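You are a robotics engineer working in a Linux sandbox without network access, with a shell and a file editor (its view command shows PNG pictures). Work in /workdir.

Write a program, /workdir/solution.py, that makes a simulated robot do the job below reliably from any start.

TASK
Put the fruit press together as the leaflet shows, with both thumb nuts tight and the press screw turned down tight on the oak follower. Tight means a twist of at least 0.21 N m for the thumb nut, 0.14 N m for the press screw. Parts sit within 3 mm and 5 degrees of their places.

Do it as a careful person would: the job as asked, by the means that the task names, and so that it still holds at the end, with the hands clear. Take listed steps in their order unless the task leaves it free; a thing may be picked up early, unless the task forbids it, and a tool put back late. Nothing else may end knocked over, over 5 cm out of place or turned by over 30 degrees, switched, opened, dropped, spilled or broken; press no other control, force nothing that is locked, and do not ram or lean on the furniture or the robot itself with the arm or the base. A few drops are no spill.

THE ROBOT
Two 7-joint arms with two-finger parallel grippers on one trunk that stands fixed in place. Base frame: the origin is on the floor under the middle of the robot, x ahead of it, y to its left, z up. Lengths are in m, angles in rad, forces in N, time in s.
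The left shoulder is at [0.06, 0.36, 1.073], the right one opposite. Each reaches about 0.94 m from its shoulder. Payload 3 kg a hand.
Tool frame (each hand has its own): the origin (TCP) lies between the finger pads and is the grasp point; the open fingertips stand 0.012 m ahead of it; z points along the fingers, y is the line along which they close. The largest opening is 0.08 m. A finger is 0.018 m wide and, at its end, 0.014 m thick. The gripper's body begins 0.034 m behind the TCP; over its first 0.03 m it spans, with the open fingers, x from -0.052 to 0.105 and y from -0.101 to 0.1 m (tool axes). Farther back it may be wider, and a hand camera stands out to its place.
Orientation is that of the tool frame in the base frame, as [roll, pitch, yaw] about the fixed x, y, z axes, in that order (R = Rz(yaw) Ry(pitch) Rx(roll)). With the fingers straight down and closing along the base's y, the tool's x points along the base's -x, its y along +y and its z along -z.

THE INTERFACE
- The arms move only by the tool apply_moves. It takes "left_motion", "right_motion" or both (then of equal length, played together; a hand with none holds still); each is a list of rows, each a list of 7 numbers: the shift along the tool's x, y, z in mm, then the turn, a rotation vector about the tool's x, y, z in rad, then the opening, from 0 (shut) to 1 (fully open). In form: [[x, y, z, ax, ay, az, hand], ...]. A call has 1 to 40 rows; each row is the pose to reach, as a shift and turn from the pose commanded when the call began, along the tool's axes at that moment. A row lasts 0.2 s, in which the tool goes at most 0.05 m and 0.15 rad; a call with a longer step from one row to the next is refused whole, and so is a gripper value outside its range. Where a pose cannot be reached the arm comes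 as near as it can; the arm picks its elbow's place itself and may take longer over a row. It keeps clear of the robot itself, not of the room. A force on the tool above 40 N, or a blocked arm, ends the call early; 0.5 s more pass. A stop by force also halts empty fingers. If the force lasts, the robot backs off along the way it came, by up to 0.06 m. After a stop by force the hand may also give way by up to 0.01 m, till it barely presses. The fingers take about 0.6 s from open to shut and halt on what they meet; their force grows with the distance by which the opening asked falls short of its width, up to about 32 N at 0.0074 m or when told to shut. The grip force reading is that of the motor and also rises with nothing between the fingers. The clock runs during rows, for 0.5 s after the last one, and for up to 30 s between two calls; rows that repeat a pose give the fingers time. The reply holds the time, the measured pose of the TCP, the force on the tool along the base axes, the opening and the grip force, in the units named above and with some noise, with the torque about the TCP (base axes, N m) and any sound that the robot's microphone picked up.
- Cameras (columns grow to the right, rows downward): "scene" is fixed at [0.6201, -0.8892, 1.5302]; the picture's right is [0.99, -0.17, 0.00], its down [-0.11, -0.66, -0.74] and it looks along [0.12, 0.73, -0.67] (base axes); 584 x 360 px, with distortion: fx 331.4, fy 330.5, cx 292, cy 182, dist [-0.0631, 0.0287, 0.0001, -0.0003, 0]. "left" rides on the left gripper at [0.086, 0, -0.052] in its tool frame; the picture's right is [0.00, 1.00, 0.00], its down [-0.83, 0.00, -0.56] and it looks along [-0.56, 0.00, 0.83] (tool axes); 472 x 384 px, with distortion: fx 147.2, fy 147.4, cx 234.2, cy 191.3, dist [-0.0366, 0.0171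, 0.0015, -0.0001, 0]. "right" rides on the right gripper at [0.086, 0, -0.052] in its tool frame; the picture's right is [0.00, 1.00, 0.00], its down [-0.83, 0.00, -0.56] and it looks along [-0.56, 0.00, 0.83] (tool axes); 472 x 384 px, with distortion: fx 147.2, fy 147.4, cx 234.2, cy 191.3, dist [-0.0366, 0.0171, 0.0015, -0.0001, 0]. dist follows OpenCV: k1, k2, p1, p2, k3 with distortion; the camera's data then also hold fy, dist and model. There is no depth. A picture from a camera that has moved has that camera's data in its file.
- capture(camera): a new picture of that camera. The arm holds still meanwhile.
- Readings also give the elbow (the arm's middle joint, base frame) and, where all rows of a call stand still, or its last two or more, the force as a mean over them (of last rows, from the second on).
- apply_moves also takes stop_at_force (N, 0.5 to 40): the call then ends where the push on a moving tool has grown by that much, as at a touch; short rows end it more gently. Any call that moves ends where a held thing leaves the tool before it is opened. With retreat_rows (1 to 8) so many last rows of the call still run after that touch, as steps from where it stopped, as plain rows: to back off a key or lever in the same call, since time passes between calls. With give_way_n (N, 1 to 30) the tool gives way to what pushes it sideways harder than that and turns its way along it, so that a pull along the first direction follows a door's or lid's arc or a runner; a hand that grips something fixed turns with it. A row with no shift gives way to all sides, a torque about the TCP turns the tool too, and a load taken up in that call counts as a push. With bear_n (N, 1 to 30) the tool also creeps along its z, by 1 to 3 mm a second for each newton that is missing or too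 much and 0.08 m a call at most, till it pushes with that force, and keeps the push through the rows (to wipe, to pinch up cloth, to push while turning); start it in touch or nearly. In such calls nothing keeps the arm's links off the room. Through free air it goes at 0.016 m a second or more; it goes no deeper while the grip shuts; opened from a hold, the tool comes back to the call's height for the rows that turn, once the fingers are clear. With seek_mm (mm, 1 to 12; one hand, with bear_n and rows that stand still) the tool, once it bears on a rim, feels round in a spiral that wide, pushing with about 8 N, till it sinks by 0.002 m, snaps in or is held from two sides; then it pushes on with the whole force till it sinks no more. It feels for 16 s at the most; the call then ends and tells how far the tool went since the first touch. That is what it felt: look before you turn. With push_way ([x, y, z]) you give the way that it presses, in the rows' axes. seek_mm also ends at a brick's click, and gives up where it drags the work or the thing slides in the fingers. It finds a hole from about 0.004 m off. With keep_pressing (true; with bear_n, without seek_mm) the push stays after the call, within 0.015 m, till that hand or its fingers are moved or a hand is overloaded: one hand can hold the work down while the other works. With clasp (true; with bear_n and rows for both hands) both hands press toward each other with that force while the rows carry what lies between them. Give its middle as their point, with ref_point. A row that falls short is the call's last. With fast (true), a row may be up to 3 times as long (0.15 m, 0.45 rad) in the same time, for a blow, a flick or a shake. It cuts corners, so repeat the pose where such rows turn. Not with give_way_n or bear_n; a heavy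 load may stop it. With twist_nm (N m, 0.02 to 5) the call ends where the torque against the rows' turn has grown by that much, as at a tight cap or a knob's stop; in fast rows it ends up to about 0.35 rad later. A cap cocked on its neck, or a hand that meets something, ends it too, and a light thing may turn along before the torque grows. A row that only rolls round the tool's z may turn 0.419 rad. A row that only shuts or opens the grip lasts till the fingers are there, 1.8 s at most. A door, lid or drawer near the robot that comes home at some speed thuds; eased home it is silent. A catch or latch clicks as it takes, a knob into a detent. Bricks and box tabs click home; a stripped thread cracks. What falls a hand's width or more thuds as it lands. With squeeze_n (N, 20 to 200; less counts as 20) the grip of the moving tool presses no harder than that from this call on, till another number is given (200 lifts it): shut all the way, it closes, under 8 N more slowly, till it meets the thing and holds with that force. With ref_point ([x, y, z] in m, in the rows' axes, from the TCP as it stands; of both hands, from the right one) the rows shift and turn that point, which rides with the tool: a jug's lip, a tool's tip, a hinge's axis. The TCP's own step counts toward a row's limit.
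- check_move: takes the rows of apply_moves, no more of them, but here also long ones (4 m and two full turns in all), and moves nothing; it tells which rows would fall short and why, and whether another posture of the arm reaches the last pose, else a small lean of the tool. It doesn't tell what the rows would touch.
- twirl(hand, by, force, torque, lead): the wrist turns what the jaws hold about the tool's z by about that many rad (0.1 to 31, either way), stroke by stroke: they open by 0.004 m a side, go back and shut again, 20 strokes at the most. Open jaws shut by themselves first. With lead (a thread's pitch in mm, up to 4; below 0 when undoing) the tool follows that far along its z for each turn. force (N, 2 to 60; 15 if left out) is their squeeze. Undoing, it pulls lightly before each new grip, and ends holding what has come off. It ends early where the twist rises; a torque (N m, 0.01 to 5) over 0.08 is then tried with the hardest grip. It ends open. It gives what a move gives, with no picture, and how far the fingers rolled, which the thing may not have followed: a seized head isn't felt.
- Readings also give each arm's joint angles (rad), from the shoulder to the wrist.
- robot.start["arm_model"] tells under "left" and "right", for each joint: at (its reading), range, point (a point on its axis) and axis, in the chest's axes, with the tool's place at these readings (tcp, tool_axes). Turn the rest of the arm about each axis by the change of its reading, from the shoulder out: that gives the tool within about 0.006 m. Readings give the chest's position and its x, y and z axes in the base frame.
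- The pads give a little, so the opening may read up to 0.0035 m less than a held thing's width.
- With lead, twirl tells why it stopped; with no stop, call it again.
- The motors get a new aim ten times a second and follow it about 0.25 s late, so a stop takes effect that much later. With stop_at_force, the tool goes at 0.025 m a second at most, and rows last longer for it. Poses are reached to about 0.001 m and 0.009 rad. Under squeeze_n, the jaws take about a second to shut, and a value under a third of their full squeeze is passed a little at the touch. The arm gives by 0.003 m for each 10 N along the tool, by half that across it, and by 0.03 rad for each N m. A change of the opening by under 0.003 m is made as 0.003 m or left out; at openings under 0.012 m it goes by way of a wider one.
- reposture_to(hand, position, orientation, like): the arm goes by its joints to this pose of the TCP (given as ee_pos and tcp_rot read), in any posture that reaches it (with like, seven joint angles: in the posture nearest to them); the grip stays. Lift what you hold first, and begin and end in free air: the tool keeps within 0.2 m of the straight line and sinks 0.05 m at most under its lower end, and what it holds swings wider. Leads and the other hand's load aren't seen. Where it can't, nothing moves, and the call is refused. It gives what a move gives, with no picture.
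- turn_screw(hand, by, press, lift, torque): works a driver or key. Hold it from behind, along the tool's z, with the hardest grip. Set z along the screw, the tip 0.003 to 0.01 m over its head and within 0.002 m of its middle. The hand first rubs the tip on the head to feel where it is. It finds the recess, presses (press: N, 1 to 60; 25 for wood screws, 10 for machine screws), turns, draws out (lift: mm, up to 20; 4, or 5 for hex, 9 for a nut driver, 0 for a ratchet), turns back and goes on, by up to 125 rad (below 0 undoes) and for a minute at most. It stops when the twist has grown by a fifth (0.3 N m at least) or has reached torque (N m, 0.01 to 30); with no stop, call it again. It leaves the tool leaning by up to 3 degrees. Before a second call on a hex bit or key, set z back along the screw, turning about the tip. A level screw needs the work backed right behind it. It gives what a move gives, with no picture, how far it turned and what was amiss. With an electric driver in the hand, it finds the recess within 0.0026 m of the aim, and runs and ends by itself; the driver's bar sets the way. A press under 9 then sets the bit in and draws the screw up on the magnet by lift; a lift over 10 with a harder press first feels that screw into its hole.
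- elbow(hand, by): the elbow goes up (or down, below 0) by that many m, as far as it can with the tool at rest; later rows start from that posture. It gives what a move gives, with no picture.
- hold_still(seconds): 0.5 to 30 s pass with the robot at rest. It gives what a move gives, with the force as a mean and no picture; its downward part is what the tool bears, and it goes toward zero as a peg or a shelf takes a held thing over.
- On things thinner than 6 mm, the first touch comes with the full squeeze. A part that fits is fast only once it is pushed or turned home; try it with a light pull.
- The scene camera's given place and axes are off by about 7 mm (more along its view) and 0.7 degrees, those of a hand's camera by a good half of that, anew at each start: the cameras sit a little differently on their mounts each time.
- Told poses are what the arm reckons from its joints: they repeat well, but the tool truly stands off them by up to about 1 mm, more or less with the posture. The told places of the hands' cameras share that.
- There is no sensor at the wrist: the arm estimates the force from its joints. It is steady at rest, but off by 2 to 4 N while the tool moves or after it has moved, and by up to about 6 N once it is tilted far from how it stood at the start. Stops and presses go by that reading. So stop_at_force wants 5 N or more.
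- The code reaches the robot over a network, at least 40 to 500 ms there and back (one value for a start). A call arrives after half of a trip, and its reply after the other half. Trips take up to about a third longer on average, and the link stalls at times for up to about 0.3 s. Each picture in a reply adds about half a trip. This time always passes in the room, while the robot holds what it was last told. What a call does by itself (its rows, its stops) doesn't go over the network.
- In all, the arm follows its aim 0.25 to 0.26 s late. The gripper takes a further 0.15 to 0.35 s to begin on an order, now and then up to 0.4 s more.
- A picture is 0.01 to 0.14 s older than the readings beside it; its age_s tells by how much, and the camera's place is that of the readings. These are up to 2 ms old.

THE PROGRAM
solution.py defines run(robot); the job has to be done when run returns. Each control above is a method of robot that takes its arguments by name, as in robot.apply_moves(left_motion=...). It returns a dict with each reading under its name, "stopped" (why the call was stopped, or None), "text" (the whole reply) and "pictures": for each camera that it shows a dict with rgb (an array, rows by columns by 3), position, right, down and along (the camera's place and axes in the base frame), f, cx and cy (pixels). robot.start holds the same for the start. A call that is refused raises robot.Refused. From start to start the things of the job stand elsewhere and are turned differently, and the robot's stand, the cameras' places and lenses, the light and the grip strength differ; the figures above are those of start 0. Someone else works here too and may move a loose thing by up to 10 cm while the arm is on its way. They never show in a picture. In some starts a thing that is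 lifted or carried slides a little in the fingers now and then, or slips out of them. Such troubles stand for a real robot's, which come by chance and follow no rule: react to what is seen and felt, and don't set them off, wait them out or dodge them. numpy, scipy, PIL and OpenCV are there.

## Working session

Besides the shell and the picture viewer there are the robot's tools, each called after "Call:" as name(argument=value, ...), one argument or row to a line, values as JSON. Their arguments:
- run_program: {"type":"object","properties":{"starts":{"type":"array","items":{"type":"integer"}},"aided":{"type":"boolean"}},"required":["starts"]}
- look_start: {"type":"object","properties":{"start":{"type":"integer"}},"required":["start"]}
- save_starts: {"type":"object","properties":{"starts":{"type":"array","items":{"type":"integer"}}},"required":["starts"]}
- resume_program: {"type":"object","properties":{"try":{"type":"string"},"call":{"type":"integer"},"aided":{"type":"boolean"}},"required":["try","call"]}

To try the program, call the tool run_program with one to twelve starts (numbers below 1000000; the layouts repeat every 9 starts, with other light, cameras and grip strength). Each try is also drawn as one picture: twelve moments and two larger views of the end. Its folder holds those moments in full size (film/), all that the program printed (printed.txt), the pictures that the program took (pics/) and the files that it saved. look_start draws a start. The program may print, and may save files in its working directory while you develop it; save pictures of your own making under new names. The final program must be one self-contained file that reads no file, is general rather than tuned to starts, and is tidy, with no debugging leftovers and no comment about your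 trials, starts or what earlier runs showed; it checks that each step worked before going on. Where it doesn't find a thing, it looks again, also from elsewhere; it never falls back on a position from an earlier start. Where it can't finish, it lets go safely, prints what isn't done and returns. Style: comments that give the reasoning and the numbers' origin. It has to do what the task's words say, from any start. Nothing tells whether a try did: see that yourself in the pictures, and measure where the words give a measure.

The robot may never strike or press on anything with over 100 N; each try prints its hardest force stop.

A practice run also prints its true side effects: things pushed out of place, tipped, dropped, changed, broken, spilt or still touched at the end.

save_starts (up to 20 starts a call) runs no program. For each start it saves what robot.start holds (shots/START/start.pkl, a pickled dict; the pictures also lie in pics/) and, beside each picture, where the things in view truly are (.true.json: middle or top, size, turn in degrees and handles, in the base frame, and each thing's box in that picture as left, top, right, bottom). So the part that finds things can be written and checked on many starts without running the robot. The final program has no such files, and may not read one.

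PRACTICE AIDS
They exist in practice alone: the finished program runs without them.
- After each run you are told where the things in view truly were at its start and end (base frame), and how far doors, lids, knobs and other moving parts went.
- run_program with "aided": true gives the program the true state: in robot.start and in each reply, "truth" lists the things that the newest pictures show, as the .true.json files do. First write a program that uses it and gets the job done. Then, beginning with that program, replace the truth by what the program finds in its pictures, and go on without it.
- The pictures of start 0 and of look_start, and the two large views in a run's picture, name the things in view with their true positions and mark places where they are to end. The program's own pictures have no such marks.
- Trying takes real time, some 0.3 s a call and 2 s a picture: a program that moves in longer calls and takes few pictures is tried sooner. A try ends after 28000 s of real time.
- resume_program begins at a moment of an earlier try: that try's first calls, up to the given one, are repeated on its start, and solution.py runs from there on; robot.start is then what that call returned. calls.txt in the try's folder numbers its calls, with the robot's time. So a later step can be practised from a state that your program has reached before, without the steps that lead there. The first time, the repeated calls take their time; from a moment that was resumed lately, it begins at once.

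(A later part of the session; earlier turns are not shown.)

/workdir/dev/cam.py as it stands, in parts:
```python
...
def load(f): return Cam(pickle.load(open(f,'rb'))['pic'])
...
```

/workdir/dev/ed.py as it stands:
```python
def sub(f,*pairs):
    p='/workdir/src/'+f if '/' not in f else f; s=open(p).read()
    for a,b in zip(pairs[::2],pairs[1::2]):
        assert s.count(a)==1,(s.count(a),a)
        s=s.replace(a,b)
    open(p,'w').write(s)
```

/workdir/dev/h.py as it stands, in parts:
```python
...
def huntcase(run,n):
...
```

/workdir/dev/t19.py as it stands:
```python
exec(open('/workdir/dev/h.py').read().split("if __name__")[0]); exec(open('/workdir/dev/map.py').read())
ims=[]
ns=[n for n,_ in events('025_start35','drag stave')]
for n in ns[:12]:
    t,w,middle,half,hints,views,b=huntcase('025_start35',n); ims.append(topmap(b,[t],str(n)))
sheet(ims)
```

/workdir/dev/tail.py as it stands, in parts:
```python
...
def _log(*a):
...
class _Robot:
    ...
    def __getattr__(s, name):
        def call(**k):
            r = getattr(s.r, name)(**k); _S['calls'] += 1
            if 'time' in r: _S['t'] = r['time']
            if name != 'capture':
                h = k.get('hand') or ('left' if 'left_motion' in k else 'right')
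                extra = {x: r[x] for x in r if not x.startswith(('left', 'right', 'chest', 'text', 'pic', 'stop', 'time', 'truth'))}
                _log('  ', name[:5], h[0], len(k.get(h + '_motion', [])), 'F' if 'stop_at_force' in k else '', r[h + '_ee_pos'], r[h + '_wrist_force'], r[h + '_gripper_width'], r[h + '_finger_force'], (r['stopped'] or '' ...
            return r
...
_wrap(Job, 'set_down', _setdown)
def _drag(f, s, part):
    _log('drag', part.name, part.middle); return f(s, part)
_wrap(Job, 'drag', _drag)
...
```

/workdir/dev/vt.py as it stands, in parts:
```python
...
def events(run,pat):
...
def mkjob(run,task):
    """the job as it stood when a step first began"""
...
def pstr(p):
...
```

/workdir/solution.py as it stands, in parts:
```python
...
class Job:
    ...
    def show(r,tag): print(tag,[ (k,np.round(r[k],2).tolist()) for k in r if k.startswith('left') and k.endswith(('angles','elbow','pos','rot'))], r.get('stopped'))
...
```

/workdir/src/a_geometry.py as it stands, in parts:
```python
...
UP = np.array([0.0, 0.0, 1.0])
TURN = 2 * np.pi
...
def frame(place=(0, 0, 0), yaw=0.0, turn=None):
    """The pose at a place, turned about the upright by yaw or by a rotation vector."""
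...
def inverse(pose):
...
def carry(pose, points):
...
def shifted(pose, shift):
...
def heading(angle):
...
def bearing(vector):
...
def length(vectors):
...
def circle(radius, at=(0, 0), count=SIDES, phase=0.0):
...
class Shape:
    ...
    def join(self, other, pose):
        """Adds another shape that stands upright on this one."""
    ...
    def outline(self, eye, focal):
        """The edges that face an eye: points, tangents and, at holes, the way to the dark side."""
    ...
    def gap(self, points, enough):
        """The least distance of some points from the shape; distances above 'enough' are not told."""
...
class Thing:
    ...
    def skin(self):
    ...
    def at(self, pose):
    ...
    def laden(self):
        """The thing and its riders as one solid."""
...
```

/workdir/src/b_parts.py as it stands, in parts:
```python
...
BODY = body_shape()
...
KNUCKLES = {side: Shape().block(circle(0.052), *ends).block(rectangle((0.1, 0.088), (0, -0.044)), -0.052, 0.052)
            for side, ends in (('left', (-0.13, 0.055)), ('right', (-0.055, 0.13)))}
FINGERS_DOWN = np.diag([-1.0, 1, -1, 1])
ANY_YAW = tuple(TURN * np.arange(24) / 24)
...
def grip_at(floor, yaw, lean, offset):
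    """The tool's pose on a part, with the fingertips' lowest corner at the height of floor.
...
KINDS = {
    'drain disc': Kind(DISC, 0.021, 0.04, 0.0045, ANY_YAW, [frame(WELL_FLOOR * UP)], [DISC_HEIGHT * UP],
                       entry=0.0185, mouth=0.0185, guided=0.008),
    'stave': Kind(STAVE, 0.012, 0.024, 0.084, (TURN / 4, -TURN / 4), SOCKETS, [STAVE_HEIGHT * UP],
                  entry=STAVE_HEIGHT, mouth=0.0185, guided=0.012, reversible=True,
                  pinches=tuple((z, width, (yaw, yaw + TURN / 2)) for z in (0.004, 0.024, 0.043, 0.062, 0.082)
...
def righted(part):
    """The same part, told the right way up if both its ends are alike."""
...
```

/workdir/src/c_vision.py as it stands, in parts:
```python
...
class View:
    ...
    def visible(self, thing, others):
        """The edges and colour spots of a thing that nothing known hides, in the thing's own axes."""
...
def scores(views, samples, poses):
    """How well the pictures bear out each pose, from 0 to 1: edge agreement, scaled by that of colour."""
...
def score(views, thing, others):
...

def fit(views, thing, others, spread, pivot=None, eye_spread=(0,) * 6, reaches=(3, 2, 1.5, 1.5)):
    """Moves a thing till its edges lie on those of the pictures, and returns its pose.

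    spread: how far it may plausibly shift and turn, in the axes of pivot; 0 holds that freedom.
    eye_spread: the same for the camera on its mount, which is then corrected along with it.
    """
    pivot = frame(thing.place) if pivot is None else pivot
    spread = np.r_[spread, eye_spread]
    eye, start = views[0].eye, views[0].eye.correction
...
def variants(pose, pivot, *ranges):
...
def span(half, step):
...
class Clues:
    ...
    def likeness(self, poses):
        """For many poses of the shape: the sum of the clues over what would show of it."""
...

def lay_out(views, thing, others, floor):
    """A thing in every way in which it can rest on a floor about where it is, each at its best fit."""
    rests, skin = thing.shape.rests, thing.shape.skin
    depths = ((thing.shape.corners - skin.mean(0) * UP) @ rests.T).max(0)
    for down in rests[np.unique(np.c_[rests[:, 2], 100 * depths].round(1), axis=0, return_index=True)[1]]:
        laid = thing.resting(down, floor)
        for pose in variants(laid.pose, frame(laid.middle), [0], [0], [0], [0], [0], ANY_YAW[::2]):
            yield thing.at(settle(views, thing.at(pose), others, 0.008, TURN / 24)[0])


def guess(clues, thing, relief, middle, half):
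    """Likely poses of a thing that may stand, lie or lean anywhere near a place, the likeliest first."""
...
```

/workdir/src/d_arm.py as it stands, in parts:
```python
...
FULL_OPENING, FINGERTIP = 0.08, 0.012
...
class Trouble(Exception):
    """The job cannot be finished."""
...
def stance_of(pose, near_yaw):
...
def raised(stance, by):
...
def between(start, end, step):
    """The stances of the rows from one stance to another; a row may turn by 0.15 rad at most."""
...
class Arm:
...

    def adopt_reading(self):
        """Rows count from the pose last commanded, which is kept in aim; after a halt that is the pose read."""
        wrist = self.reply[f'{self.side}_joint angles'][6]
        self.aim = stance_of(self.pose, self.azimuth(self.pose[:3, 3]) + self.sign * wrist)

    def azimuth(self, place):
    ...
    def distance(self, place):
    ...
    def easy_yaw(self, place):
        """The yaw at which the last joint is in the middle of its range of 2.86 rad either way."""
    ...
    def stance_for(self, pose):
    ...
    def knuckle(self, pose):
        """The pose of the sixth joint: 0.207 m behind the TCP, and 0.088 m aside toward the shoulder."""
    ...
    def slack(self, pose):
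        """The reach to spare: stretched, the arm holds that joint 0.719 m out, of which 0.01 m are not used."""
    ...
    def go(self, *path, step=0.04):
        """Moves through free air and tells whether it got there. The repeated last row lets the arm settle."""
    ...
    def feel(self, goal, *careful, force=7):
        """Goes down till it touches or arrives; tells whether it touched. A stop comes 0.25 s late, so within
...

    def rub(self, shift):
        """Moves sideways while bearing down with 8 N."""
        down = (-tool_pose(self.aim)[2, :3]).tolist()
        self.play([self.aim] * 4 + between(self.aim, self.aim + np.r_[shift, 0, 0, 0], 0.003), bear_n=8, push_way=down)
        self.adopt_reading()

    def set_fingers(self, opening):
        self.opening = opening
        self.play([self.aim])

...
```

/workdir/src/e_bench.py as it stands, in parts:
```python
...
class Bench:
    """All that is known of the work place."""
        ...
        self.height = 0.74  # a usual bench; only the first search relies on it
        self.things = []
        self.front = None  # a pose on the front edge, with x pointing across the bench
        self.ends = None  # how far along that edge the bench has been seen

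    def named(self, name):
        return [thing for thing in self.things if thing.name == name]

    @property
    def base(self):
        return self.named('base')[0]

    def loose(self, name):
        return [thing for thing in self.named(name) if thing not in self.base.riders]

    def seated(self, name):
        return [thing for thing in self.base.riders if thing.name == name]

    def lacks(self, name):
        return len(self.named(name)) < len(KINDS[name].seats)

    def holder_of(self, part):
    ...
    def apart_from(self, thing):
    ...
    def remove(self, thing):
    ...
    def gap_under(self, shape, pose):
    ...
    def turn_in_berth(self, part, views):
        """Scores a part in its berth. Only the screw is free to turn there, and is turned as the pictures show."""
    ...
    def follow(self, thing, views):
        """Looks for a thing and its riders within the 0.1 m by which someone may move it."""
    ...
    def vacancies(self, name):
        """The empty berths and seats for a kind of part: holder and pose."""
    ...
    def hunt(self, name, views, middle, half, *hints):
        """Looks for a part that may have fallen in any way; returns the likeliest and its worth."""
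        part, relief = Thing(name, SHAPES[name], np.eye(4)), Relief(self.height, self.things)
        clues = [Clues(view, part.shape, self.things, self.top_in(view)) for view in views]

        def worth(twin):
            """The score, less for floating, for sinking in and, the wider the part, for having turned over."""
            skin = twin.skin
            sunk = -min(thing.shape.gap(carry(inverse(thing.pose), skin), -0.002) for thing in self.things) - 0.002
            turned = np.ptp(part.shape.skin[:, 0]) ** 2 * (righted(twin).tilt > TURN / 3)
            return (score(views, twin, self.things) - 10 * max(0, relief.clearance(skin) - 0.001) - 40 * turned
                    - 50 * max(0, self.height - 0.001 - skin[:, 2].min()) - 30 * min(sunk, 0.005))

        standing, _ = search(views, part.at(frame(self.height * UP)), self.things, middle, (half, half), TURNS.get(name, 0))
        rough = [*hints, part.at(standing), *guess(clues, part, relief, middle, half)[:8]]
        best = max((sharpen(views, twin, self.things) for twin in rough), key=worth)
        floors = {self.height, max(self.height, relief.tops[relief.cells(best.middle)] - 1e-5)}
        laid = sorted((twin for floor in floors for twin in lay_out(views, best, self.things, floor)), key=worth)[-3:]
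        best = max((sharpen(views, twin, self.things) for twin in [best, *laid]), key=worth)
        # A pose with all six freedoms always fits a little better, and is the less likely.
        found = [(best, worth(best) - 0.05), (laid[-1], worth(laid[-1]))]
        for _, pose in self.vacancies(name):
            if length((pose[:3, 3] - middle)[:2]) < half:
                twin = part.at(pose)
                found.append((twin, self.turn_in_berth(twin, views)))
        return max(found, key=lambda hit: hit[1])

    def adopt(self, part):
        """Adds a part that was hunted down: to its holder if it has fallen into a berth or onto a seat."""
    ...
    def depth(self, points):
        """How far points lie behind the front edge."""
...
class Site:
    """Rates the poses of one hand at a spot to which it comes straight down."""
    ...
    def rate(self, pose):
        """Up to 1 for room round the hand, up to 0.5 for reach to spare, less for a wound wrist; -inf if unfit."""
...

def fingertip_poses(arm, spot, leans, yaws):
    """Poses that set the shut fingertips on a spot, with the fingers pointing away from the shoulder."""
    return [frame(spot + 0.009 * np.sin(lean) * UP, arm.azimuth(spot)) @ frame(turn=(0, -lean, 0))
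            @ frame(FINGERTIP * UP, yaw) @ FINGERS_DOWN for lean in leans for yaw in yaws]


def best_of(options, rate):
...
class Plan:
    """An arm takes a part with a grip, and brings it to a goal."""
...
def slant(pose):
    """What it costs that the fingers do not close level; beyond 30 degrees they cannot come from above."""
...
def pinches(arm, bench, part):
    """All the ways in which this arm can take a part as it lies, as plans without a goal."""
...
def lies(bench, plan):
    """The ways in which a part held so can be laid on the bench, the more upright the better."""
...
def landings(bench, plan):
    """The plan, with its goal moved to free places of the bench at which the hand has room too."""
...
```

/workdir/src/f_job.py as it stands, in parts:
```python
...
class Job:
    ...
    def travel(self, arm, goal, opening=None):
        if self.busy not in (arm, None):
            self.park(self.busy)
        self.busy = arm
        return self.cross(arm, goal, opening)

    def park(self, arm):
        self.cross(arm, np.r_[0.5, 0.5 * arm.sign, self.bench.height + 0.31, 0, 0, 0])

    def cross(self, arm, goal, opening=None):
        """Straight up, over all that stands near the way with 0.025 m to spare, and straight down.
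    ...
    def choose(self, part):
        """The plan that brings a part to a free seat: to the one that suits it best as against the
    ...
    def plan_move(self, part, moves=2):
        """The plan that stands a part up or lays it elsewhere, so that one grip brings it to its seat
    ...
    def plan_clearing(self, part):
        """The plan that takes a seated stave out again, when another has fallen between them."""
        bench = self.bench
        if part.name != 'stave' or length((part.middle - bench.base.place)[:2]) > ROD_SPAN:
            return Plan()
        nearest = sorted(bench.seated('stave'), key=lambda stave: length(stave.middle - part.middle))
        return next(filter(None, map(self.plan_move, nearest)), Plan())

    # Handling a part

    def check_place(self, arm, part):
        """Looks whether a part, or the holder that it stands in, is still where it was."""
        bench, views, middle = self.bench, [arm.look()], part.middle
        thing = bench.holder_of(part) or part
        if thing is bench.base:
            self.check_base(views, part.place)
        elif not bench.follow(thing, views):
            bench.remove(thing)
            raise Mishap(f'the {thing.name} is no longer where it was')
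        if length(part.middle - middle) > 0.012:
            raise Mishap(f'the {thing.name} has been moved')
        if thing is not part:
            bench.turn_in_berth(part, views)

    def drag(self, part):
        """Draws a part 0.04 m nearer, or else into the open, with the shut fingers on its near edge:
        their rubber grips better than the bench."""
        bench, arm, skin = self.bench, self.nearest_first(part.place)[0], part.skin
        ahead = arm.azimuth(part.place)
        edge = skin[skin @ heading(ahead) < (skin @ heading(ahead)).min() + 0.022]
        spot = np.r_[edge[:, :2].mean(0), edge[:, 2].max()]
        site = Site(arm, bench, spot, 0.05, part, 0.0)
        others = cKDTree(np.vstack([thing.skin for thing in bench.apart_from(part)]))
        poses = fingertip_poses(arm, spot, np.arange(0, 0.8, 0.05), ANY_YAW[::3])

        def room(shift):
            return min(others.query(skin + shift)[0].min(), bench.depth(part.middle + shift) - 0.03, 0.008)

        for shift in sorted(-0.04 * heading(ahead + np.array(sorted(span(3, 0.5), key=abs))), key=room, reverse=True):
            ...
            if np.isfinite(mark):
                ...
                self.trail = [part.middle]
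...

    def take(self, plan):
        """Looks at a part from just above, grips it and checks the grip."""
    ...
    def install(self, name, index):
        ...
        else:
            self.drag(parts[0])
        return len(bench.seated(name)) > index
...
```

View /workdir/tmp/a.png

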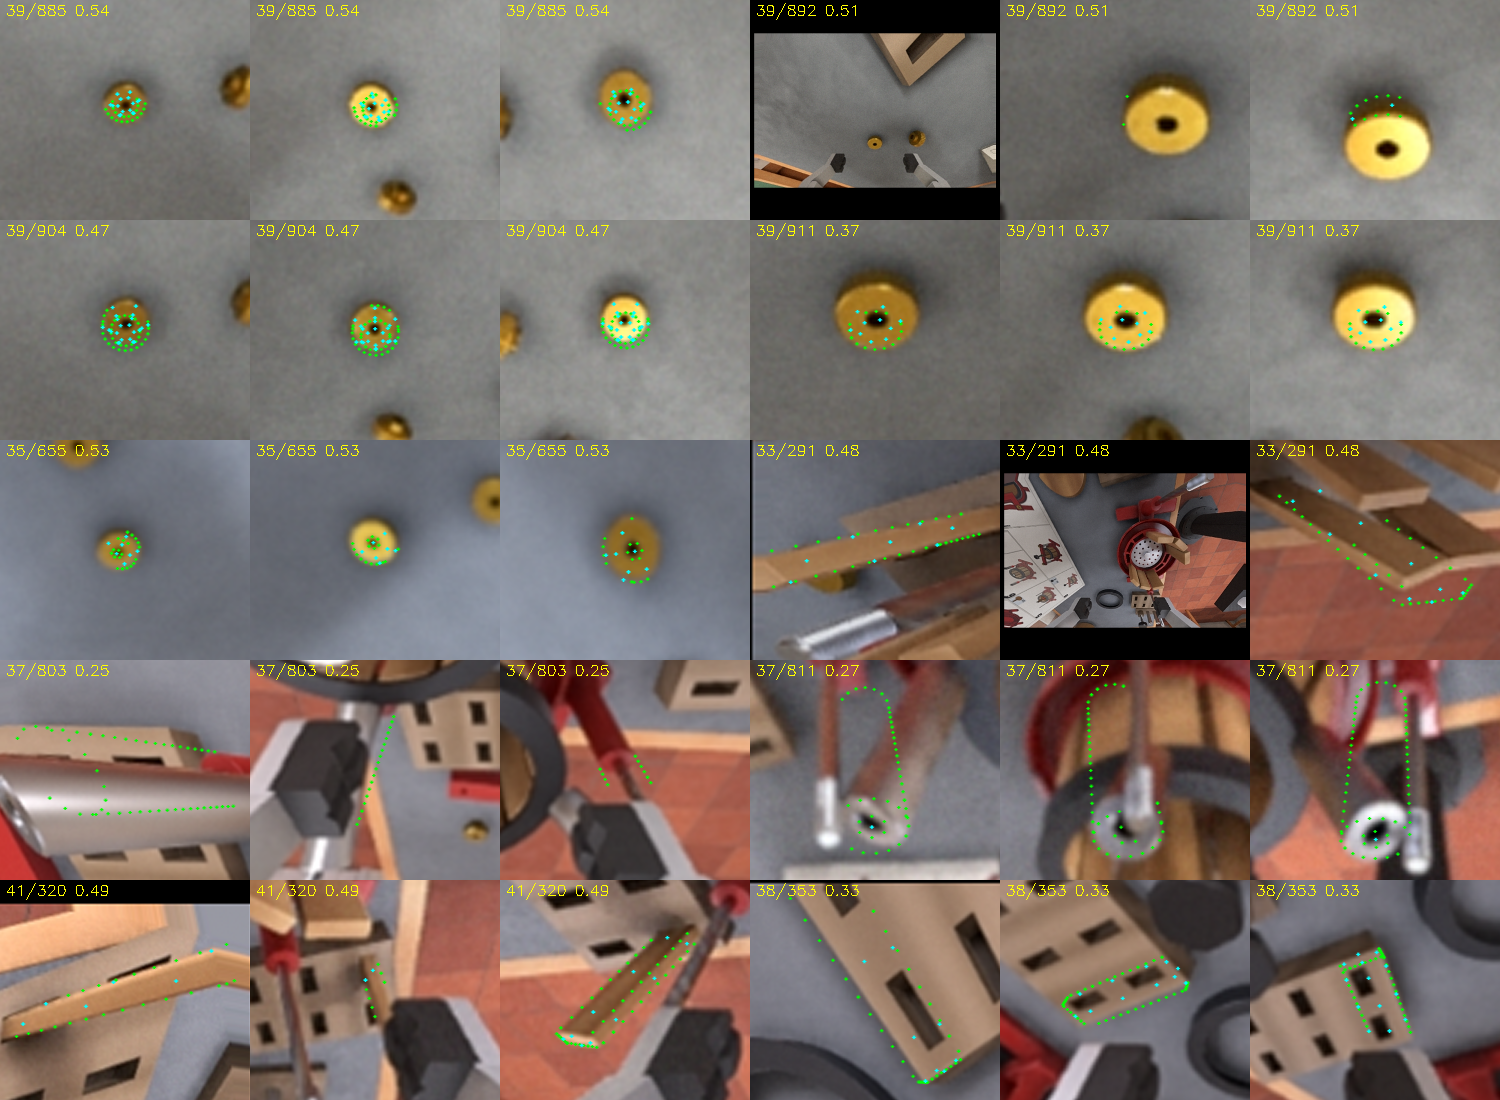

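```bash
cd /workdir; export OMP_NUM_THREADS=1; sed -i 's/ns\[:12\]/ns[1:15:3]+ns[-1:]/' dev/t19.py; python3 dev/t19.py
```

```text
(no output)
```

View /workdir/tmp/a.png

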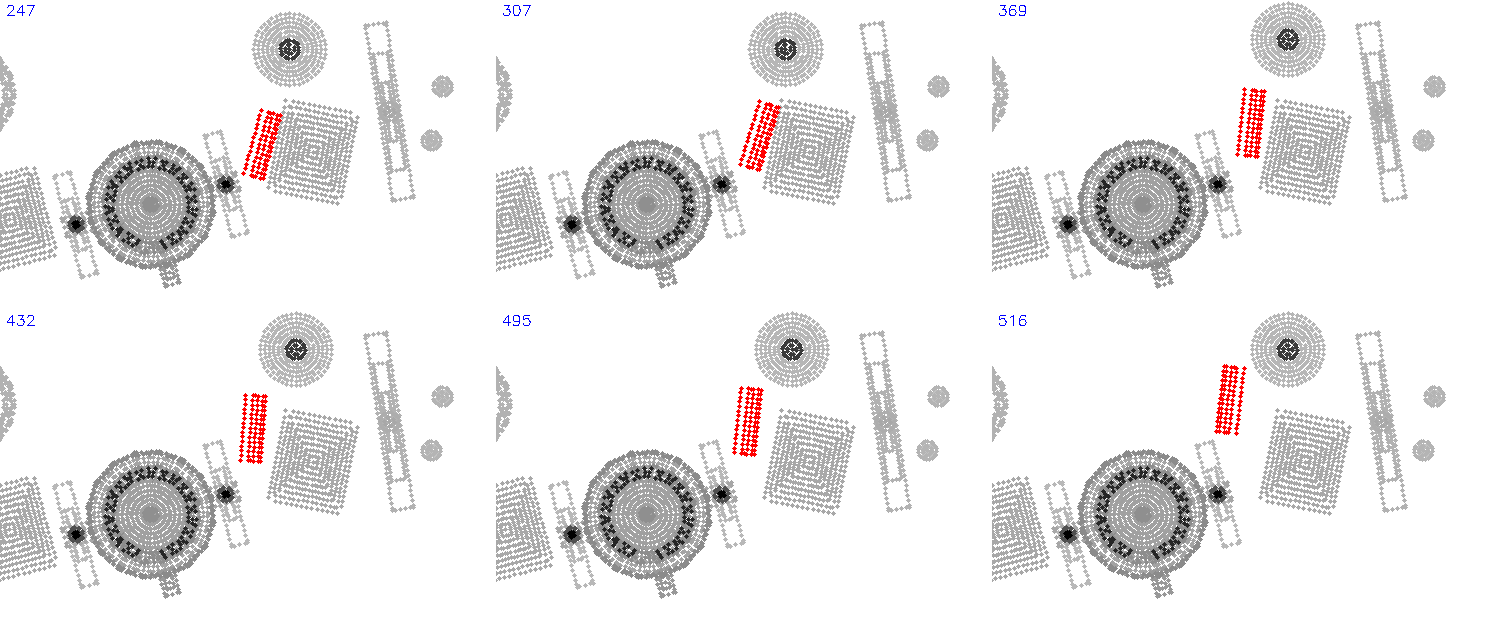

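```bash
cd /workdir; export OMP_NUM_THREADS=1; cat > dev/t20.py <<'E'
exec(open('/workdir/dev/h.py').read().split("if __name__")[0])
job=mkjob('025_start35','disc')
for n in [n for n,_ in events('025_start35','drag stave')][1:]:
    t,w,middle,half,hints,views,b=huntcase('025_start35',n); job.bench=b; p=b.adopt(t)
    t0=time.time(); P=[[pl for pl in pinches(a,b,p)] for a in job.arms]; t1=time.time()
    L=[l for q in P for pl in q for l in lies(b,pl)]
    print(n,p.middle,[len(q) for q in P],len(L),f'{t1-t0:.1f}s',[len(list(pinches(a,Bench(),p))) if 0 else '' for a in job.arms])
    keep=b.things; b.things=[b.named('hoop')[0],p]; print('   free',[len(list(pinches(a,b,p))) for a in job.arms]); b.things=keep
E
python3 dev/t20.py
```

```text
247 [ 0.7666 -0.0727  0.7463] [0, 0] 0 2.5s ['', '']
   free [51, 93]
267 [ 0.7502 -0.0693  0.7463] [0, 0] 0 2.8s ['', '']
   free [63, 101]
287 [ 0.7416 -0.068   0.7463] [0, 0] 0 3.0s ['', '']
   free [66, 102]
307 [ 0.7807 -0.0749  0.7463] [0, 0] 0 2.2s ['', '']
   free [41, 83]
328 [ 0.8151 -0.0573  0.7463] [0, 0] 0 1.6s ['', '']
   free [28, 59]
348 [ 0.8405 -0.0732  0.7463] [0, 0] 0 1.0s ['', '']
   free [9, 44]
369 [ 0.8012 -0.0679  0.7463] [0, 0] 0 1.7s ['', '']
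   free [29, 73]
390 [ 0.837  -0.0497  0.7463] [0, 0] 0 1.1s ['', '']
   free [16, 41]
411 [ 0.8237 -0.0517  0.7463] [0, 0] 0 1.4s ['', '']
   free [23, 51]
432 [ 0.809  -0.0584  0.7463] [0, 0] 0 1.7s ['', '']
   free [27, 64]
453 [ 0.8427 -0.0373  0.7463] [0, 0] 0 1.1s ['', '']
   free [16, 37]
474 [ 0.829  -0.05    0.7463] [0, 0] 0 1.3s ['', '']
   free [22, 44]
495 [ 0.8201 -0.0561  0.7463] [0, 0] 0 1.5s ['', '']
   free [22, 54]
516 [ 0.8547 -0.0345  0.7463] [0, 0] 0 0.8s ['', '']
   free [12, 24]
```

```bash
cd /workdir; export OMP_NUM_THREADS=1; cat > dev/t21.py <<'E'
exec(open('/workdir/dev/h.py').read().split("if __name__")[0])
job=mkjob('025_start35','disc')
t,w,middle,half,hints,views,b=huntcase('025_start35',432); job.bench=b; p=b.adopt(t)
others=cKDTree(np.vstack([thing.skin for thing in b.apart_from(p)]))
for x in np.arange(0.92,0.74,-0.03):
    row=''
    for y in np.arange(0.16,-0.1,-0.03):
        q=p.at(shifted(p.pose,np.r_[x,y,0]-p.middle*(1,1,0)))
        row+=' ## ' if others.query(q.skin)[0].min()<0.005 else ' '+''.join(a.side[0] if any(pinches(a,b,q)) else '.' for a in job.arms)+' '
    print(f'{x:.2f}',row,flush=True)
arm=job.arms[1]; kind=KINDS['stave']
for n in 432,516:
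  t,w,middle,half,hints,views,b=huntcase('025_start35',n); job.bench=b; p=b.adopt(t)
  site=Site(arm,b,p.middle,0.05,p,0.044); out=[]
  for floor,width,yaws in kind.pinches:
    for yaw,lean in product(yaws,span(TURN/2,0.1)):
        pose=p.pose@grip_at(floor,yaw,lean,0)
        if width<0.02 or not np.isfinite(slant(pose)): continue
        pose=shifted(pose,0.004*UP); st=arm.stance_for(pose)
        if min(arm.slack(pose),arm.slack(shifted(pose,0.05*UP)))<0 or abs(st[3]-arm.easy_yaw(st))>2.5: continue
        r=[b.gap_under(BODY,pose),BODY.gap(carry(inverse(pose),site.body_points),0.05),KNUCKLES['right'].gap(carry(inverse(arm.knuckle(pose)),site.body_points),0.05),site.fingers.gap(carry(inverse(pose),site.finger_points),0.05)]
        out.append((min(r),floor,st[3],length(st[4:]),*r))
  print(np.array(sorted(out)[-6:]).round(3))
E
python3 dev/t21.py
```

```text
0.92  ..  ..  ..  ..  ..  ..  ..  ##  ## 
0.89  l.  l.  ..  ..  ..  ..  ..  ##  ## 
0.86  l.  l.  l.  ..  ..  ..  ..  ..  ## 
0.83  l.  l.  l.  ..  ..  ##  ##  ..  ## 
0.80  l.  l.  l.  ..  ..  ##  ##  ..  ## 
0.77  l.  l.  l.  ..  ##  ##  ##  ##  ## 
0.74  ..  ..  ..  ..  ##  ##  ##  ##  ## 
[[-0.003  0.043  3.063  0.329  0.04   0.004 -0.003  0.001]
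 [-0.003  0.043 -0.079  0.329  0.027  0.001 -0.003  0.001]
 [-0.002  0.004 -0.079  0.129  0.047 -0.002 -0.002  0.001]
 [-0.002  0.004  3.063  0.129  0.047 -0.002 -0.002  0.001]
 [-0.002  0.024 -0.079  0.229  0.039  0.006 -0.002  0.   ]
 [-0.002  0.024  3.063  0.229  0.044  0.006 -0.002  0.   ]]
[[-0.03   0.004 -0.119  0.429  0.015 -0.026 -0.03   0.018]
 [-0.03   0.004  3.023  0.429  0.034 -0.026 -0.03   0.018]
 [-0.028  0.024 -0.119  0.429  0.015 -0.009 -0.028  0.025]
 [-0.028  0.024  3.023  0.429  0.034 -0.008 -0.028  0.025]
 [-0.027  0.004 -0.119  0.329  0.027 -0.015 -0.027  0.019]
 [-0.027  0.004  3.023  0.329  0.04  -0.004 -0.027  0.019]]
```

```bash
cd /workdir; export OMP_NUM_THREADS=1; cat > dev/t22.py <<'E'
exec(open('/workdir/dev/h.py').read().split("if __name__")[0])
job=mkjob('025_start35','disc'); dice=np.random.default_rng(0)
for n in map(int,sys.argv[1:]):
    t,w,middle,half,hints,views,bench=huntcase('025_start35',n); job.bench=bench; part=bench.adopt(t); skin=part.skin
    others=cKDTree(np.vstack([thing.skin for thing in bench.apart_from(part)]))
    t0=time.time(); tested=0
    for arm in job.arms:
      ahead=arm.azimuth(part.place)
      for end in 1,-1:
        d=end*heading(ahead); edge=skin[skin@d<(skin@d).min()+0.022]; spot=np.r_[edge[:,:2].mean(0),edge[:,2].max()]
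        site=Site(arm,bench,spot,0.05,part,0.0)
        poses=[p for p in fingertip_poses(arm,spot,np.arange(0,0.8,0.05),ANY_YAW[::3]) if np.isfinite(site.rate(p)-slant(p))]
        print(n,arm.side,end,len(poses))
        k=0
        for _ in range(1500 if poses else 0):
            shift=dice.uniform(0.04,0.14)*heading(dice.uniform(0,TURN)); yaw=dice.uniform(-1,1)*12*length(shift)
            mv=lambda s: frame(spot+s*shift,s*yaw)@frame(-spot)
            if min(others.query(carry(mv(s),skin))[0].min()/s for s in (0.25,0.5,0.75,1))<0.006: continue
            if not any(np.isfinite(site.rate(mv(1)@p)+site.rate(mv(.5)@p)) for p in poses): continue
            q=part.at(mv(1)@part.pose); k+=1
            ok=[any(pinches(a,bench,q)) for a in job.arms]
            if any(ok): print('   ',k,shift,round(yaw,2),ok,flush=True)
            if k>=30: break
        print('  tested',k,f'{time.time()-t0:.0f}s')
E
python3 dev/t22.py 247 > tmp/o1 & python3 dev/t22.py 432; wait; cat tmp/o1
```

```text
432 left 1 0
  tested 0 0s
432 left -1 0
  tested 0 0s
432 right 1 10
    1 [ 0.0433 -0.0035  0.    ] 0.33 [False, True]
    2 [ 0.0486 -0.0091  0.    ] 0.2 [False, True]
    5 [ 0.0347 -0.0212  0.    ] 0.33 [False, True]
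    7 [ 0.0409 -0.0029  0.    ] 0.48 [False, True]
  tested 10 17s
432 right -1 3
  tested 0 19s
247 left 1 0
  tested 0 0s
247 left -1 0
  tested 0 1s
247 right 1 4
  tested 1 8s
247 right -1 10
    2 [-0.0367  0.0298  0.    ] 0.34 [False, True]
  tested 2 16s
```

```bash
cd /workdir; export OMP_NUM_THREADS=1; cp -r src src_bak_025; cat > tmp/e.py <<'E'
exec(open('/workdir/dev/ed.py').read())
sub('c_vision.py','''def fit(views, thing, others, spread,''','''def share_in_sight(views, thing, others):
    """How much of a thing's outline the pictures can show."""
    facing = sum(len(thing.shape.outline((inverse(thing.pose) @ view.pose)[:3, 3], view.focal[0])) for view in views)
    return sum(len(view.visible(thing, others)[0]) for view in views) / facing


def fit(views, thing, others, spread,''',
'''def lay_out(views, thing, others, floor):''','''def rock(views, thing, others):
    """A thing that has caught on its way into a berth, as high and as askew as the pictures show it."""
    poses = variants(thing.pose, thing.pose, [0], [0], np.arange(0, 0.02, 0.003), span(0.3, 0.025), span(0.3, 0.025), [0])
    return thing.at(poses[scores(views, [view.visible(thing, others) for view in views], poses).argmax()])


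def lay_out(views, thing, others, floor):''')
sub('e_bench.py','''        def worth(twin):
            """The score, less for floating, for sinking in and, the wider the part, for having turned over."""
''','''        def proof(twin):
            """The score, in full only if half of the part can show, with up to 0.1 more or less for the clues."""
            return (score(views, twin, self.things) * min(1, 2 * share_in_sight(views, twin, self.things))
                    + np.clip(sum(clue.likeness(twin.pose[None])[0] for clue in clues) / 100, -0.1, 0.1))

        def worth(twin):
            """The proof, less for floating, for sinking in and, the wider the part, for having turned over."""
''','''            return (score(views, twin, self.things) - 10 * max''','''            return (proof(twin) - 10 * max''',
'''        rough = [*hints, part.at(standing), *guess(clues, part, relief, middle, half)[:8]]
''','''        berthed = [part.at(pose) for _, pose in self.vacancies(name) if length((pose[:3, 3] - middle)[:2]) < half]
        caught = sorted((rock(views, twin, self.things) for twin in berthed), key=proof)[-2:]
        rough = [*hints, *caught, part.at(standing), *guess(clues, part, relief, middle, half)[:8]]
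''','''        for _, pose in self.vacancies(name):
            if length((pose[:3, 3] - middle)[:2]) < half:
                twin = part.at(pose)
                found.append((twin, self.turn_in_berth(twin, views)))
''','''        for twin in berthed:
            self.turn_in_berth(twin, views)
            found.append((twin, proof(twin)))
''')
s=open('src/e_bench.py').read()
s+='''

def slides(arm, bench, part):
    """The ways in which this arm can slide a part by 0.04 m and turn it a little, with the shut fingers
    on its near or far end. Those rate best that leave it clear of the rest, and nearer to the shoulder."""
    skin, ahead = part.skin, heading(arm.azimuth(part.place))
    others = cKDTree(np.vstack([thing.skin for thing in bench.apart_from(part)]))
    for way in ahead, -ahead:
        end = skin[skin @ way < (skin @ way).min() + 0.022]
        spot = np.r_[end[:, :2].mean(0), end[:, 2].max()]
        site = Site(arm, bench, spot, 0.05, part, 0.0)
        poses = [pose for pose in fingertip_poses(arm, spot, np.arange(0, 0.8, 0.05), ANY_YAW[::3])
                 if np.isfinite(site.rate(pose) - slant(pose))]
        for shift, yaw in product(circle(0.04, count=16, phase=bearing(ahead)), span(0.35, 0.35)) if poses else []:
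            move = frame(spot + shift, yaw) @ frame(-spot)
            slid = part.at(move @ part.pose)
            room = min(others.query(slid.skin)[0].min(), bench.depth(slid.middle) - 0.03, 0.006)
            pose, mark = best_of(poses, lambda pose: site.rate(pose) + site.rate(move @ pose) - 3 * slant(pose))
            yield Plan(mark + 4000 * room - 50 * arm.distance(spot + shift) - abs(yaw), arm, part,
                       inverse(part.pose) @ pose, goal=slid.pose)
'''
open('src/e_bench.py','w').write(s)
s=open('src/f_job.py').read()
a=s.index('    def drag(self, part):'); b=s.index('    def take(self, plan):')
s=s[:a]+'''    def drag(self, plan):
        """Slides a part under the shut fingers, whose rubber grips better than the bench."""
        arm, part = plan.arm, plan.part
        stance = arm.stance_for(part.pose @ plan.grip)
        self.trail = [part.middle]
        self.travel(arm, raised(stance, 0.04), 0.0)
        self.check_place(arm, part)
        self.bench.remove(part)
        arm.feel(raised(stance, -0.003), stance[2])
        arm.rub(arm.aim + stance_of(plan.goal @ plan.grip, stance[3]) - stance)
        arm.go(raised(arm.aim, 0.05))

'''+s[b:]
open('src/f_job.py','w').write(s)
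sub('f_job.py','''    # Handling a part
''','''    def plan_drag(self, part):
        """The plan that slides a part to where a hand can take it, or else nearer and into the open."""
        bench = self.bench
        plans = [plan for arm in self.arms for plan in slides(arm, bench, part) if plan]
        plans.sort(key=lambda plan: self.dice.normal(-plan.mark, 0.15))
        for plan in plans[:30]:
            if any(any(pinches(arm, bench, part.at(plan.goal))) for arm in self.arms):
                return plan
        if not plans:
            raise Trouble(f'the {part.name} is out of reach')
        return plans[0]

    # Handling a part
''','''            self.drag(parts[0])''','''            self.drag(self.plan_drag(parts[0]))''',
'''        elif not bench.follow(thing, views):
            bench.remove(thing)''','''        elif share_in_sight(views, thing.laden(), bench.apart_from(thing)) > 0.25 and not bench.follow(thing, views):
            bench.remove(thing)''',
'''"""Looks whether a part, or the holder that it stands in, is still where it was."""''',
'''"""Looks whether a part, or the holder that it stands in, is still where it was. Where others hide it
        from here, the grip has to tell."""''',
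'''        if self.busy not in (arm, None):
            self.park(self.busy)
''','''        if self.busy and (self.busy is not arm or (arm.wrench > 1.2 and not arm.load)):
            self.park(self.busy)
''','''        self.cross(arm, np.r_[0.5, 0.5 * arm.sign, self.bench.height + 0.31, 0, 0, 0])
''','''        """Takes an arm aside, off the bench and out of the other one's way."""
        rest = np.r_[0.5, 0.5 * arm.sign, self.bench.height + 0.31, 0, 0, 0]
        if not self.cross(arm, rest) or arm.wrench > 0.6:
            arm.straighten(rest)
''')
sub('d_arm.py','''    def adopt_reading(self):''','''    @property
    def wrench(self):
        """How far the upper arm is turned about itself; rows let that creep up till the shoulder is at its stop."""
        return abs(self.reply[f'{self.side}_joint angles'][2])

    def adopt_reading(self):''',
'''    def rub(self, shift):
        """Moves sideways while bearing down with 8 N."""''','''    def rub(self, goal):
        """Moves sideways while bearing down with 8 N."""''',
'''between(self.aim, self.aim + np.r_[shift, 0, 0, 0], 0.003)''','''between(self.aim, goal, 0.003)''',
'''    def set_fingers(self, opening):''','''    def straighten(self, goal):
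        """Goes by the joints to an upright stance at yaw 0, with the elbow up as it is when the robot starts."""
        turn = -self.sign * float(self.azimuth(goal))
        self.reply = self.robot.reposture_to(hand=self.side, position=goal[:3].tolist(), orientation=[np.pi, 0, np.pi],
                                             like=[turn, 0, 0, 2.2, 0, 1, turn])
        self.adopt_reading()

    def set_fingers(self, opening):''')
sub('/workdir/dev/tail.py',"(r['stopped'] or '')[:60], extra or '')","(r['stopped'] or '')[:60], extra or '', 'J', np.round(r[h + '_joint angles'][:3], 2))",
"""def _drag(f, s, part):
    _log('drag', part.name, part.middle); return f(s, part)""","""def _drag(f, s, p):
    _log('drag', p.part.name, p.part.middle, p.part.at(p.goal).middle, round(bearing((p.goal @ inverse(p.part.pose))[:3, 0]), 2)); return f(s, p)""")
E
python3 tmp/e.py; sed -i 's/wrench/wringing/g' src/d_arm.py src/f_job.py; sed -i 's/arm.wringing/arm.swivel/g; s/def wringing/def swivel/' src/d_arm.py src/f_job.py; grep -n "swivel" src/*.py; cat dev/t10.py; cat > dev/t23.py <<'E'
# re-runs stored hunts with the present code
exec(open('/workdir/dev/h.py').read().split("if __name__")[0])
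rows=pickle.load(open('/workdir/tmp/t17.pk','rb')); part=int(sys.argv[1]); out=[]
rng=np.random.default_rng(0)
rows=[r for r in rows if not (r[0]=='025_start33' and 700<r[1]<3420) and (r[4]<0.5 or rng.uniform()<0.3)]
print(len(rows))
for r in rows[part::2]:
    t,w,middle,half,hints,views,b=huntcase(r[0],r[1]); t0=time.time()
    u,w2=b.hunt(t.name,views,middle,half,*hints)
    print(r[0],r[1],t.name,half,f'w {w:.2f}>{w2:.2f} tilt {np.degrees(t.tilt):.0f}>{np.degrees(u.tilt):.0f} moved {1e3*length(u.middle-t.middle):.0f} {time.time()-t0:.0f}s',flush=True)
    out.append((r[0],r[1],t.name,half,w,w2,t.pose,u.pose)); pickle.dump(out,open(f'/workdir/tmp/t23_{part}.pk','wb'))
E
(python3 dev/t23.py 0 > tmp/t23_0.txt 2>&1 &); cat > dev/t24.py <<'E'
exec(open('/workdir/dev/h.py').read().split("if __name__")[0])
job=mkjob('025_start35','disc')
for n in 247,287,307,432,516:
    t,w,middle,half,hints,views,bench=huntcase('025_start35',n); job.bench=bench; part=bench.adopt(t)
    for k in range(5):
        t0=time.time(); p=job.plan_drag(part); m0=part.middle; y=bearing((p.goal@inverse(part.pose))[:3,0]); part.pose=p.goal; mv=job.plan_move(part)
        print(n,k,p.arm.side,m0,part.middle,round(y,2),round(p.mark,1),pstr(mv),f'{time.time()-t0:.0f}s',flush=True)
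        if mv: break
E
python3 dev/t24.py; (python3 dev/t23.py 1 > tmp/t23_1.txt 2>&1 &); cat tmp/t23_0.txt
```

```text
src/d_arm.py:69:    def swivel(self):
src/f_job.py:47:        if self.busy and (self.busy is not arm or (arm.swivel > 1.2 and not arm.load)):
src/f_job.py:55:        if not self.cross(arm, rest) or arm.swivel > 0.6:
exec(open('/workdir/dev/vt.py').read())
from multiprocessing import Pool
cv2.setNumThreads(1)
def cases(s):
    run=f'022_start{s}'; ev=events(run,'DROPPED|VIEWED')
    for (n,l),(m,_) in zip(ev[::2],ev[1::2]):
        name=re.match(r'DROPPED ([a-z ]+) ',l).group(1); at=np.array(l.split('[')[1][:-1].split(),float)
        yield run,n,name,at,[k for k,_ in events(run,'look') if n<k<=m]
def hints(b,name):
    return [h.pose@p for h in b.things for k,p in BERTHS.get(h.name,[]) if k==name]+list(b.base.pose@KINDS[name].seats)
def one(s):
    out=[]; extra=[]
    for run,n,name,at,ns in cases(s):
        if not re.search(sys.argv[1],name): continue
        L=[loadp(run,k) for k in ns]; views=[l[0] for l in L]; b=L[0][1]
        for v in views: v.eye=views[0].eye
        b.things+=extra; t=time.time()
        H_=[p for p in hints(b,name) if all(length(p[:3,3]-o.place)>0.01 for o in b.named(name)) and length((p[:3,3]-at)[:2])<0.25]
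        best,w=b.hunt(name,views,at,0.2)
        if w>0.3: extra.append(best)
        out.append((s,n,name,best.pose,w,ns)); print(s,n,name,f'{w:.2f} tilt {np.degrees(best.tilt):.0f}',best.middle.round(3),f'{time.time()-t:.0f}s',flush=True)
    return out
if __name__=='__main__':
    R=sum(Pool(2).map(one,[int(x) for x in sys.argv[2:]] or range(9,18),1),[]); pickle.dump(R,open('tmp/hunt.pk','wb'))
    items=[]
    for s,n,name,pose,w,ns in R:
        t=Thing(name,SHAPES[name],pose); L=[loadp(f'022_start{s}',k) for k in ns]
        v,b,_=max(L,key=lambda l:len(l[0].visible(t,l[1].things)[0])); items.append((v,[t],b.things,f'{s} {n} {w:.2f} t{np.degrees(t.tilt):.0f}'))
    overlay(items,cell=(250,220),cols=7,maxsc=4)
247 0 right [ 0.7666 -0.0727  0.7463] [ 0.7403 -0.059   0.7463] 0.35 -20.2 NONE 61s
247 1 right [ 0.7403 -0.059   0.7463] [ 0.7756 -0.0439  0.7463] 0.35 -12.7 NONE 77s
300
024_start25 271 stave 0.02 w 0.63>0.60 tilt 0>0 moved 0 11s
024_start28 305 crossbar 0.02 w 0.74>0.84 tilt 0>0 moved 0 13s
024_start31 393 stave 0.02 w 0.20>0.06 tilt 0>0 moved 3 10s
024_start31 454 stave 0.02 w 0.62>0.72 tilt 90>90 moved 0 8s
024_start31 509 stave 0.2 w 0.50>0.60 tilt 90>90 moved 0 8s
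024_start31 542 stave 0.02 w 0.64>0.74 tilt 90>90 moved 0 8s
025_start33 173 stave 0.02 w 0.62>0.71 tilt 0>0 moved 0 8s
025_start33 270 stave 0.02 w 0.14>0.20 tilt 180>0 moved 0 11s
025_start33 284 stave 0.02 w 0.18>0.28 tilt 91>91 moved 0 11s
025_start33 298 stave 0.02 w 0.18>0.28 tilt 169>169 moved 0 11s
025_start33 312 stave 0.02 w 0.10>0.08 tilt 27>27 moved 0 11s
025_start33 326 stave 0.2 w 0.31>0.45 tilt 7>163 moved 10 12s
025_start33 386 stave 0.2 w 0.49>0.59 tilt 65>65 moved 0 9sTraceback (most recent call last):
  File "/workdir/dev/t24.py", line 6, in <module>
    t0=time.time(); p=job.plan_drag(part); m0=part.middle; y=bearing((p.goal@inverse(part.pose))[:3,0]); part.pose=p.goal; mv=job.plan_move(part)
                      ~~~~~~~~~~~~~^^^^^^
  File "all", line 1659, in plan_drag
Trouble: the stave is out of reach
```

```bash
cd /workdir; export OMP_NUM_THREADS=1; cat > tmp/e.py <<'E'
exec(open('/workdir/dev/ed.py').read())
sub('e_bench.py','''def fingertip_poses(arm, spot, leans, yaws):
    """Poses that set the shut fingertips on a spot, with the fingers pointing away from the shoulder."""
    return [frame(spot + 0.009 * np.sin(lean) * UP, arm.azimuth(spot)) @ frame(turn=(0, -lean, 0))
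            @ frame(FINGERTIP * UP, yaw) @ FINGERS_DOWN for lean in leans for yaw in yaws]
''','''def fingertip_poses(arm, spot, leans, yaws, asides=(0,)):
    """Poses that set the shut fingertips on a spot, with the fingers pointing away from the shoulder or aside."""
    return [frame(spot + 0.009 * np.sin(lean) * UP, arm.azimuth(spot) + aside) @ frame(turn=(0, -lean, 0))
            @ frame(FINGERTIP * UP, yaw) @ FINGERS_DOWN for lean, yaw, aside in product(leans, yaws, asides)]
''','''np.arange(0, 0.8, 0.05), ANY_YAW[::3])
''','''np.arange(0, 0.8, 0.07), ANY_YAW[::3], span(1, 0.5))
''')
E
python3 tmp/e.py; sed -i 's/print(n,k,p.arm.side/print([len(list(pinches(a,bench,part))) for a in job.arms],n,k,p.arm.side/' dev/t24.py; timeout 570 python3 dev/t24.py
```

```text
[0, 7] 247 0 right [ 0.7666 -0.0727  0.7463] [ 0.8063 -0.0588  0.7463] 0.35 -12.4 NONE 46s
[0, 4] 247 1 right [ 0.8063 -0.0588  0.7463] [ 0.7663 -0.0577  0.7463] 0.0 -10.5 NONE 55s
[0, 8] 247 2 right [ 0.7663 -0.0577  0.7463] [ 0.8063 -0.0581  0.7463] 0.0 -12.4 NONE 32s
[0, 4] 247 3 right [ 0.8063 -0.0581  0.7463] [ 0.7663 -0.057   0.7463] 0.0 -10.6 NONE 49s
[0, 6] 247 4 right [ 0.7663 -0.057   0.7463] [ 0.8063 -0.0573  0.7463] 0.0 -12.4 NONE 33s
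[0, 5] 287 0 right [ 0.7416 -0.068   0.7463] [ 0.7011 -0.0998  0.7463] -0.35 -28.0 NONE 92s
[2, 11] 287 1 right [ 0.7011 -0.0998  0.7463] [ 0.6546 -0.1133  0.7463] -0.35 -21.3 l w0.032 y-1.0>-0.5 l0.17>0.17 t90>90 m1.5 116s
[0, 6] 307 0 right [ 0.7807 -0.0749  0.7463] [ 0.8208 -0.0614  0.7463] 0.35 -13.4 NONE 47s
[0, 4] 307 1 right [ 0.8208 -0.0614  0.7463] [ 0.7808 -0.0599  0.7463] -0.0 -10.2 NONE 36s
[0, 5] 307 2 right [ 0.7808 -0.0599  0.7463] [ 0.8208 -0.0607  0.7463] -0.0 -12.0 NONE 43s
```

```bash
cd /workdir; export OMP_NUM_THREADS=1; cat > dev/t25.py <<'E'
exec(open('/workdir/dev/h.py').read().split("if __name__")[0])
job=mkjob('025_start35','disc')
t,w,middle,half,hints,views,bench=huntcase('025_start35',247); job.bench=bench; part=bench.adopt(t)
p=job.plan_drag(part); part.pose=p.goal; pickle.dump(part.pose,open('/workdir/tmp/p35.pk','wb'))
plans = [laid for arm in job.arms for plan in pinches(arm, bench, part) for laid in lies(bench, plan)]
plans.sort(key=lambda plan: -plan.mark)
for pl in plans:
    L=list(islice(landings(bench,pl),8)); print(pstr(pl),len(L))
    if pl is plans[0] or pl is plans[-1]:
      for l in L:
        laid=righted(part.at(l.goal)); print('     ',laid.middle,round(bearing(laid.pose[:3,2]),2),pstr(l),pstr(job.choose(laid)),pstr(job.plan_move(laid,1)),flush=True)
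E
timeout 570 python3 dev/t25.py
```

```text
r w0.032 y0.1>0.1 l0.27>0.27 t90>90 m-0.6 0
r w0.032 y3.2>3.2 l0.27>0.27 t90>90 m-0.7 0
r w0.032 y0.1>0.1 l0.27>0.17 t90>84 m-0.8 0
r w0.032 y3.2>3.2 l0.27>0.17 t90>84 m-0.9 0
r w0.032 y0.1>0.1 l0.27>0.37 t90>96 m-0.9 0
r w0.032 y0.1>0.1 l0.27>0.07 t90>79 m-0.9 0
r w0.032 y3.2>3.2 l0.27>0.37 t90>96 m-1.0 0
r w0.032 y3.2>3.2 l0.27>0.07 t90>79 m-1.0 0
r w0.032 y0.1>0.1 l0.17>0.17 t90>90 m-1.1 0
r w0.032 y3.2>3.2 l0.37>0.37 t90>90 m-1.2 0
r w0.032 y3.2>3.2 l0.17>0.17 t90>90 m-1.2 0
r w0.032 y0.1>0.1 l0.27>0.47 t90>101 m-1.3 0
r w0.032 y3.2>3.2 l0.37>0.27 t90>84 m-1.3 0
r w0.032 y0.1>0.1 l0.17>0.07 t90>84 m-1.3 0
r w0.032 y3.2>3.2 l0.27>0.47 t90>101 m-1.3 0
r w0.032 y3.2>3.2 l0.17>0.07 t90>84 m-1.4 0
r w0.032 y3.2>3.2 l0.37>0.17 t90>79 m-1.4 0
r w0.032 y0.1>0.1 l0.17>0.27 t90>96 m-1.4 0
r w0.032 y3.2>3.2 l0.37>0.47 t90>96 m-1.5 0
r w0.032 y3.2>3.2 l0.17>0.27 t90>96 m-1.5 0
r w0.032 y0.1>0.1 l0.17>0.03 t90>79 m-1.5 0
r w0.032 y3.2>3.2 l0.17>0.03 t90>79 m-1.6 0
r w0.032 y0.1>0.1 l0.17>0.37 t90>101 m-1.7 0
r w0.032 y0.1>0.1 l0.47>0.37 t90>84 m-1.7 0
r w0.032 y3.2>3.2 l0.47>0.47 t90>90 m-1.7 0
r w0.032 y3.2>3.2 l0.17>0.37 t90>101 m-1.8 0
r w0.032 y3.2>3.2 l0.47>0.37 t90>84 m-1.8 0
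r w0.032 y0.1>0.1 l0.47>0.27 t90>79 m-1.8 0
r w0.032 y0.1>0.1 l0.47>0.47 t90>90 m-1.8 0
r w0.032 y3.2>3.2 l0.37>0.57 t90>101 m-1.8 0
r w0.032 y3.2>3.2 l0.47>0.27 t90>79 m-1.9 0
r w0.032 y3.2>3.2 l0.47>0.57 t90>96 m-2.1 0
r w0.032 y0.1>0.1 l0.47>0.57 t90>96 m-2.3 0
r w0.032 y3.2>3.2 l0.47>0.67 t90>101 m-2.4 0
r w0.032 y0.1>0.1 l0.47>0.67 t90>101 m-3.1 0
```

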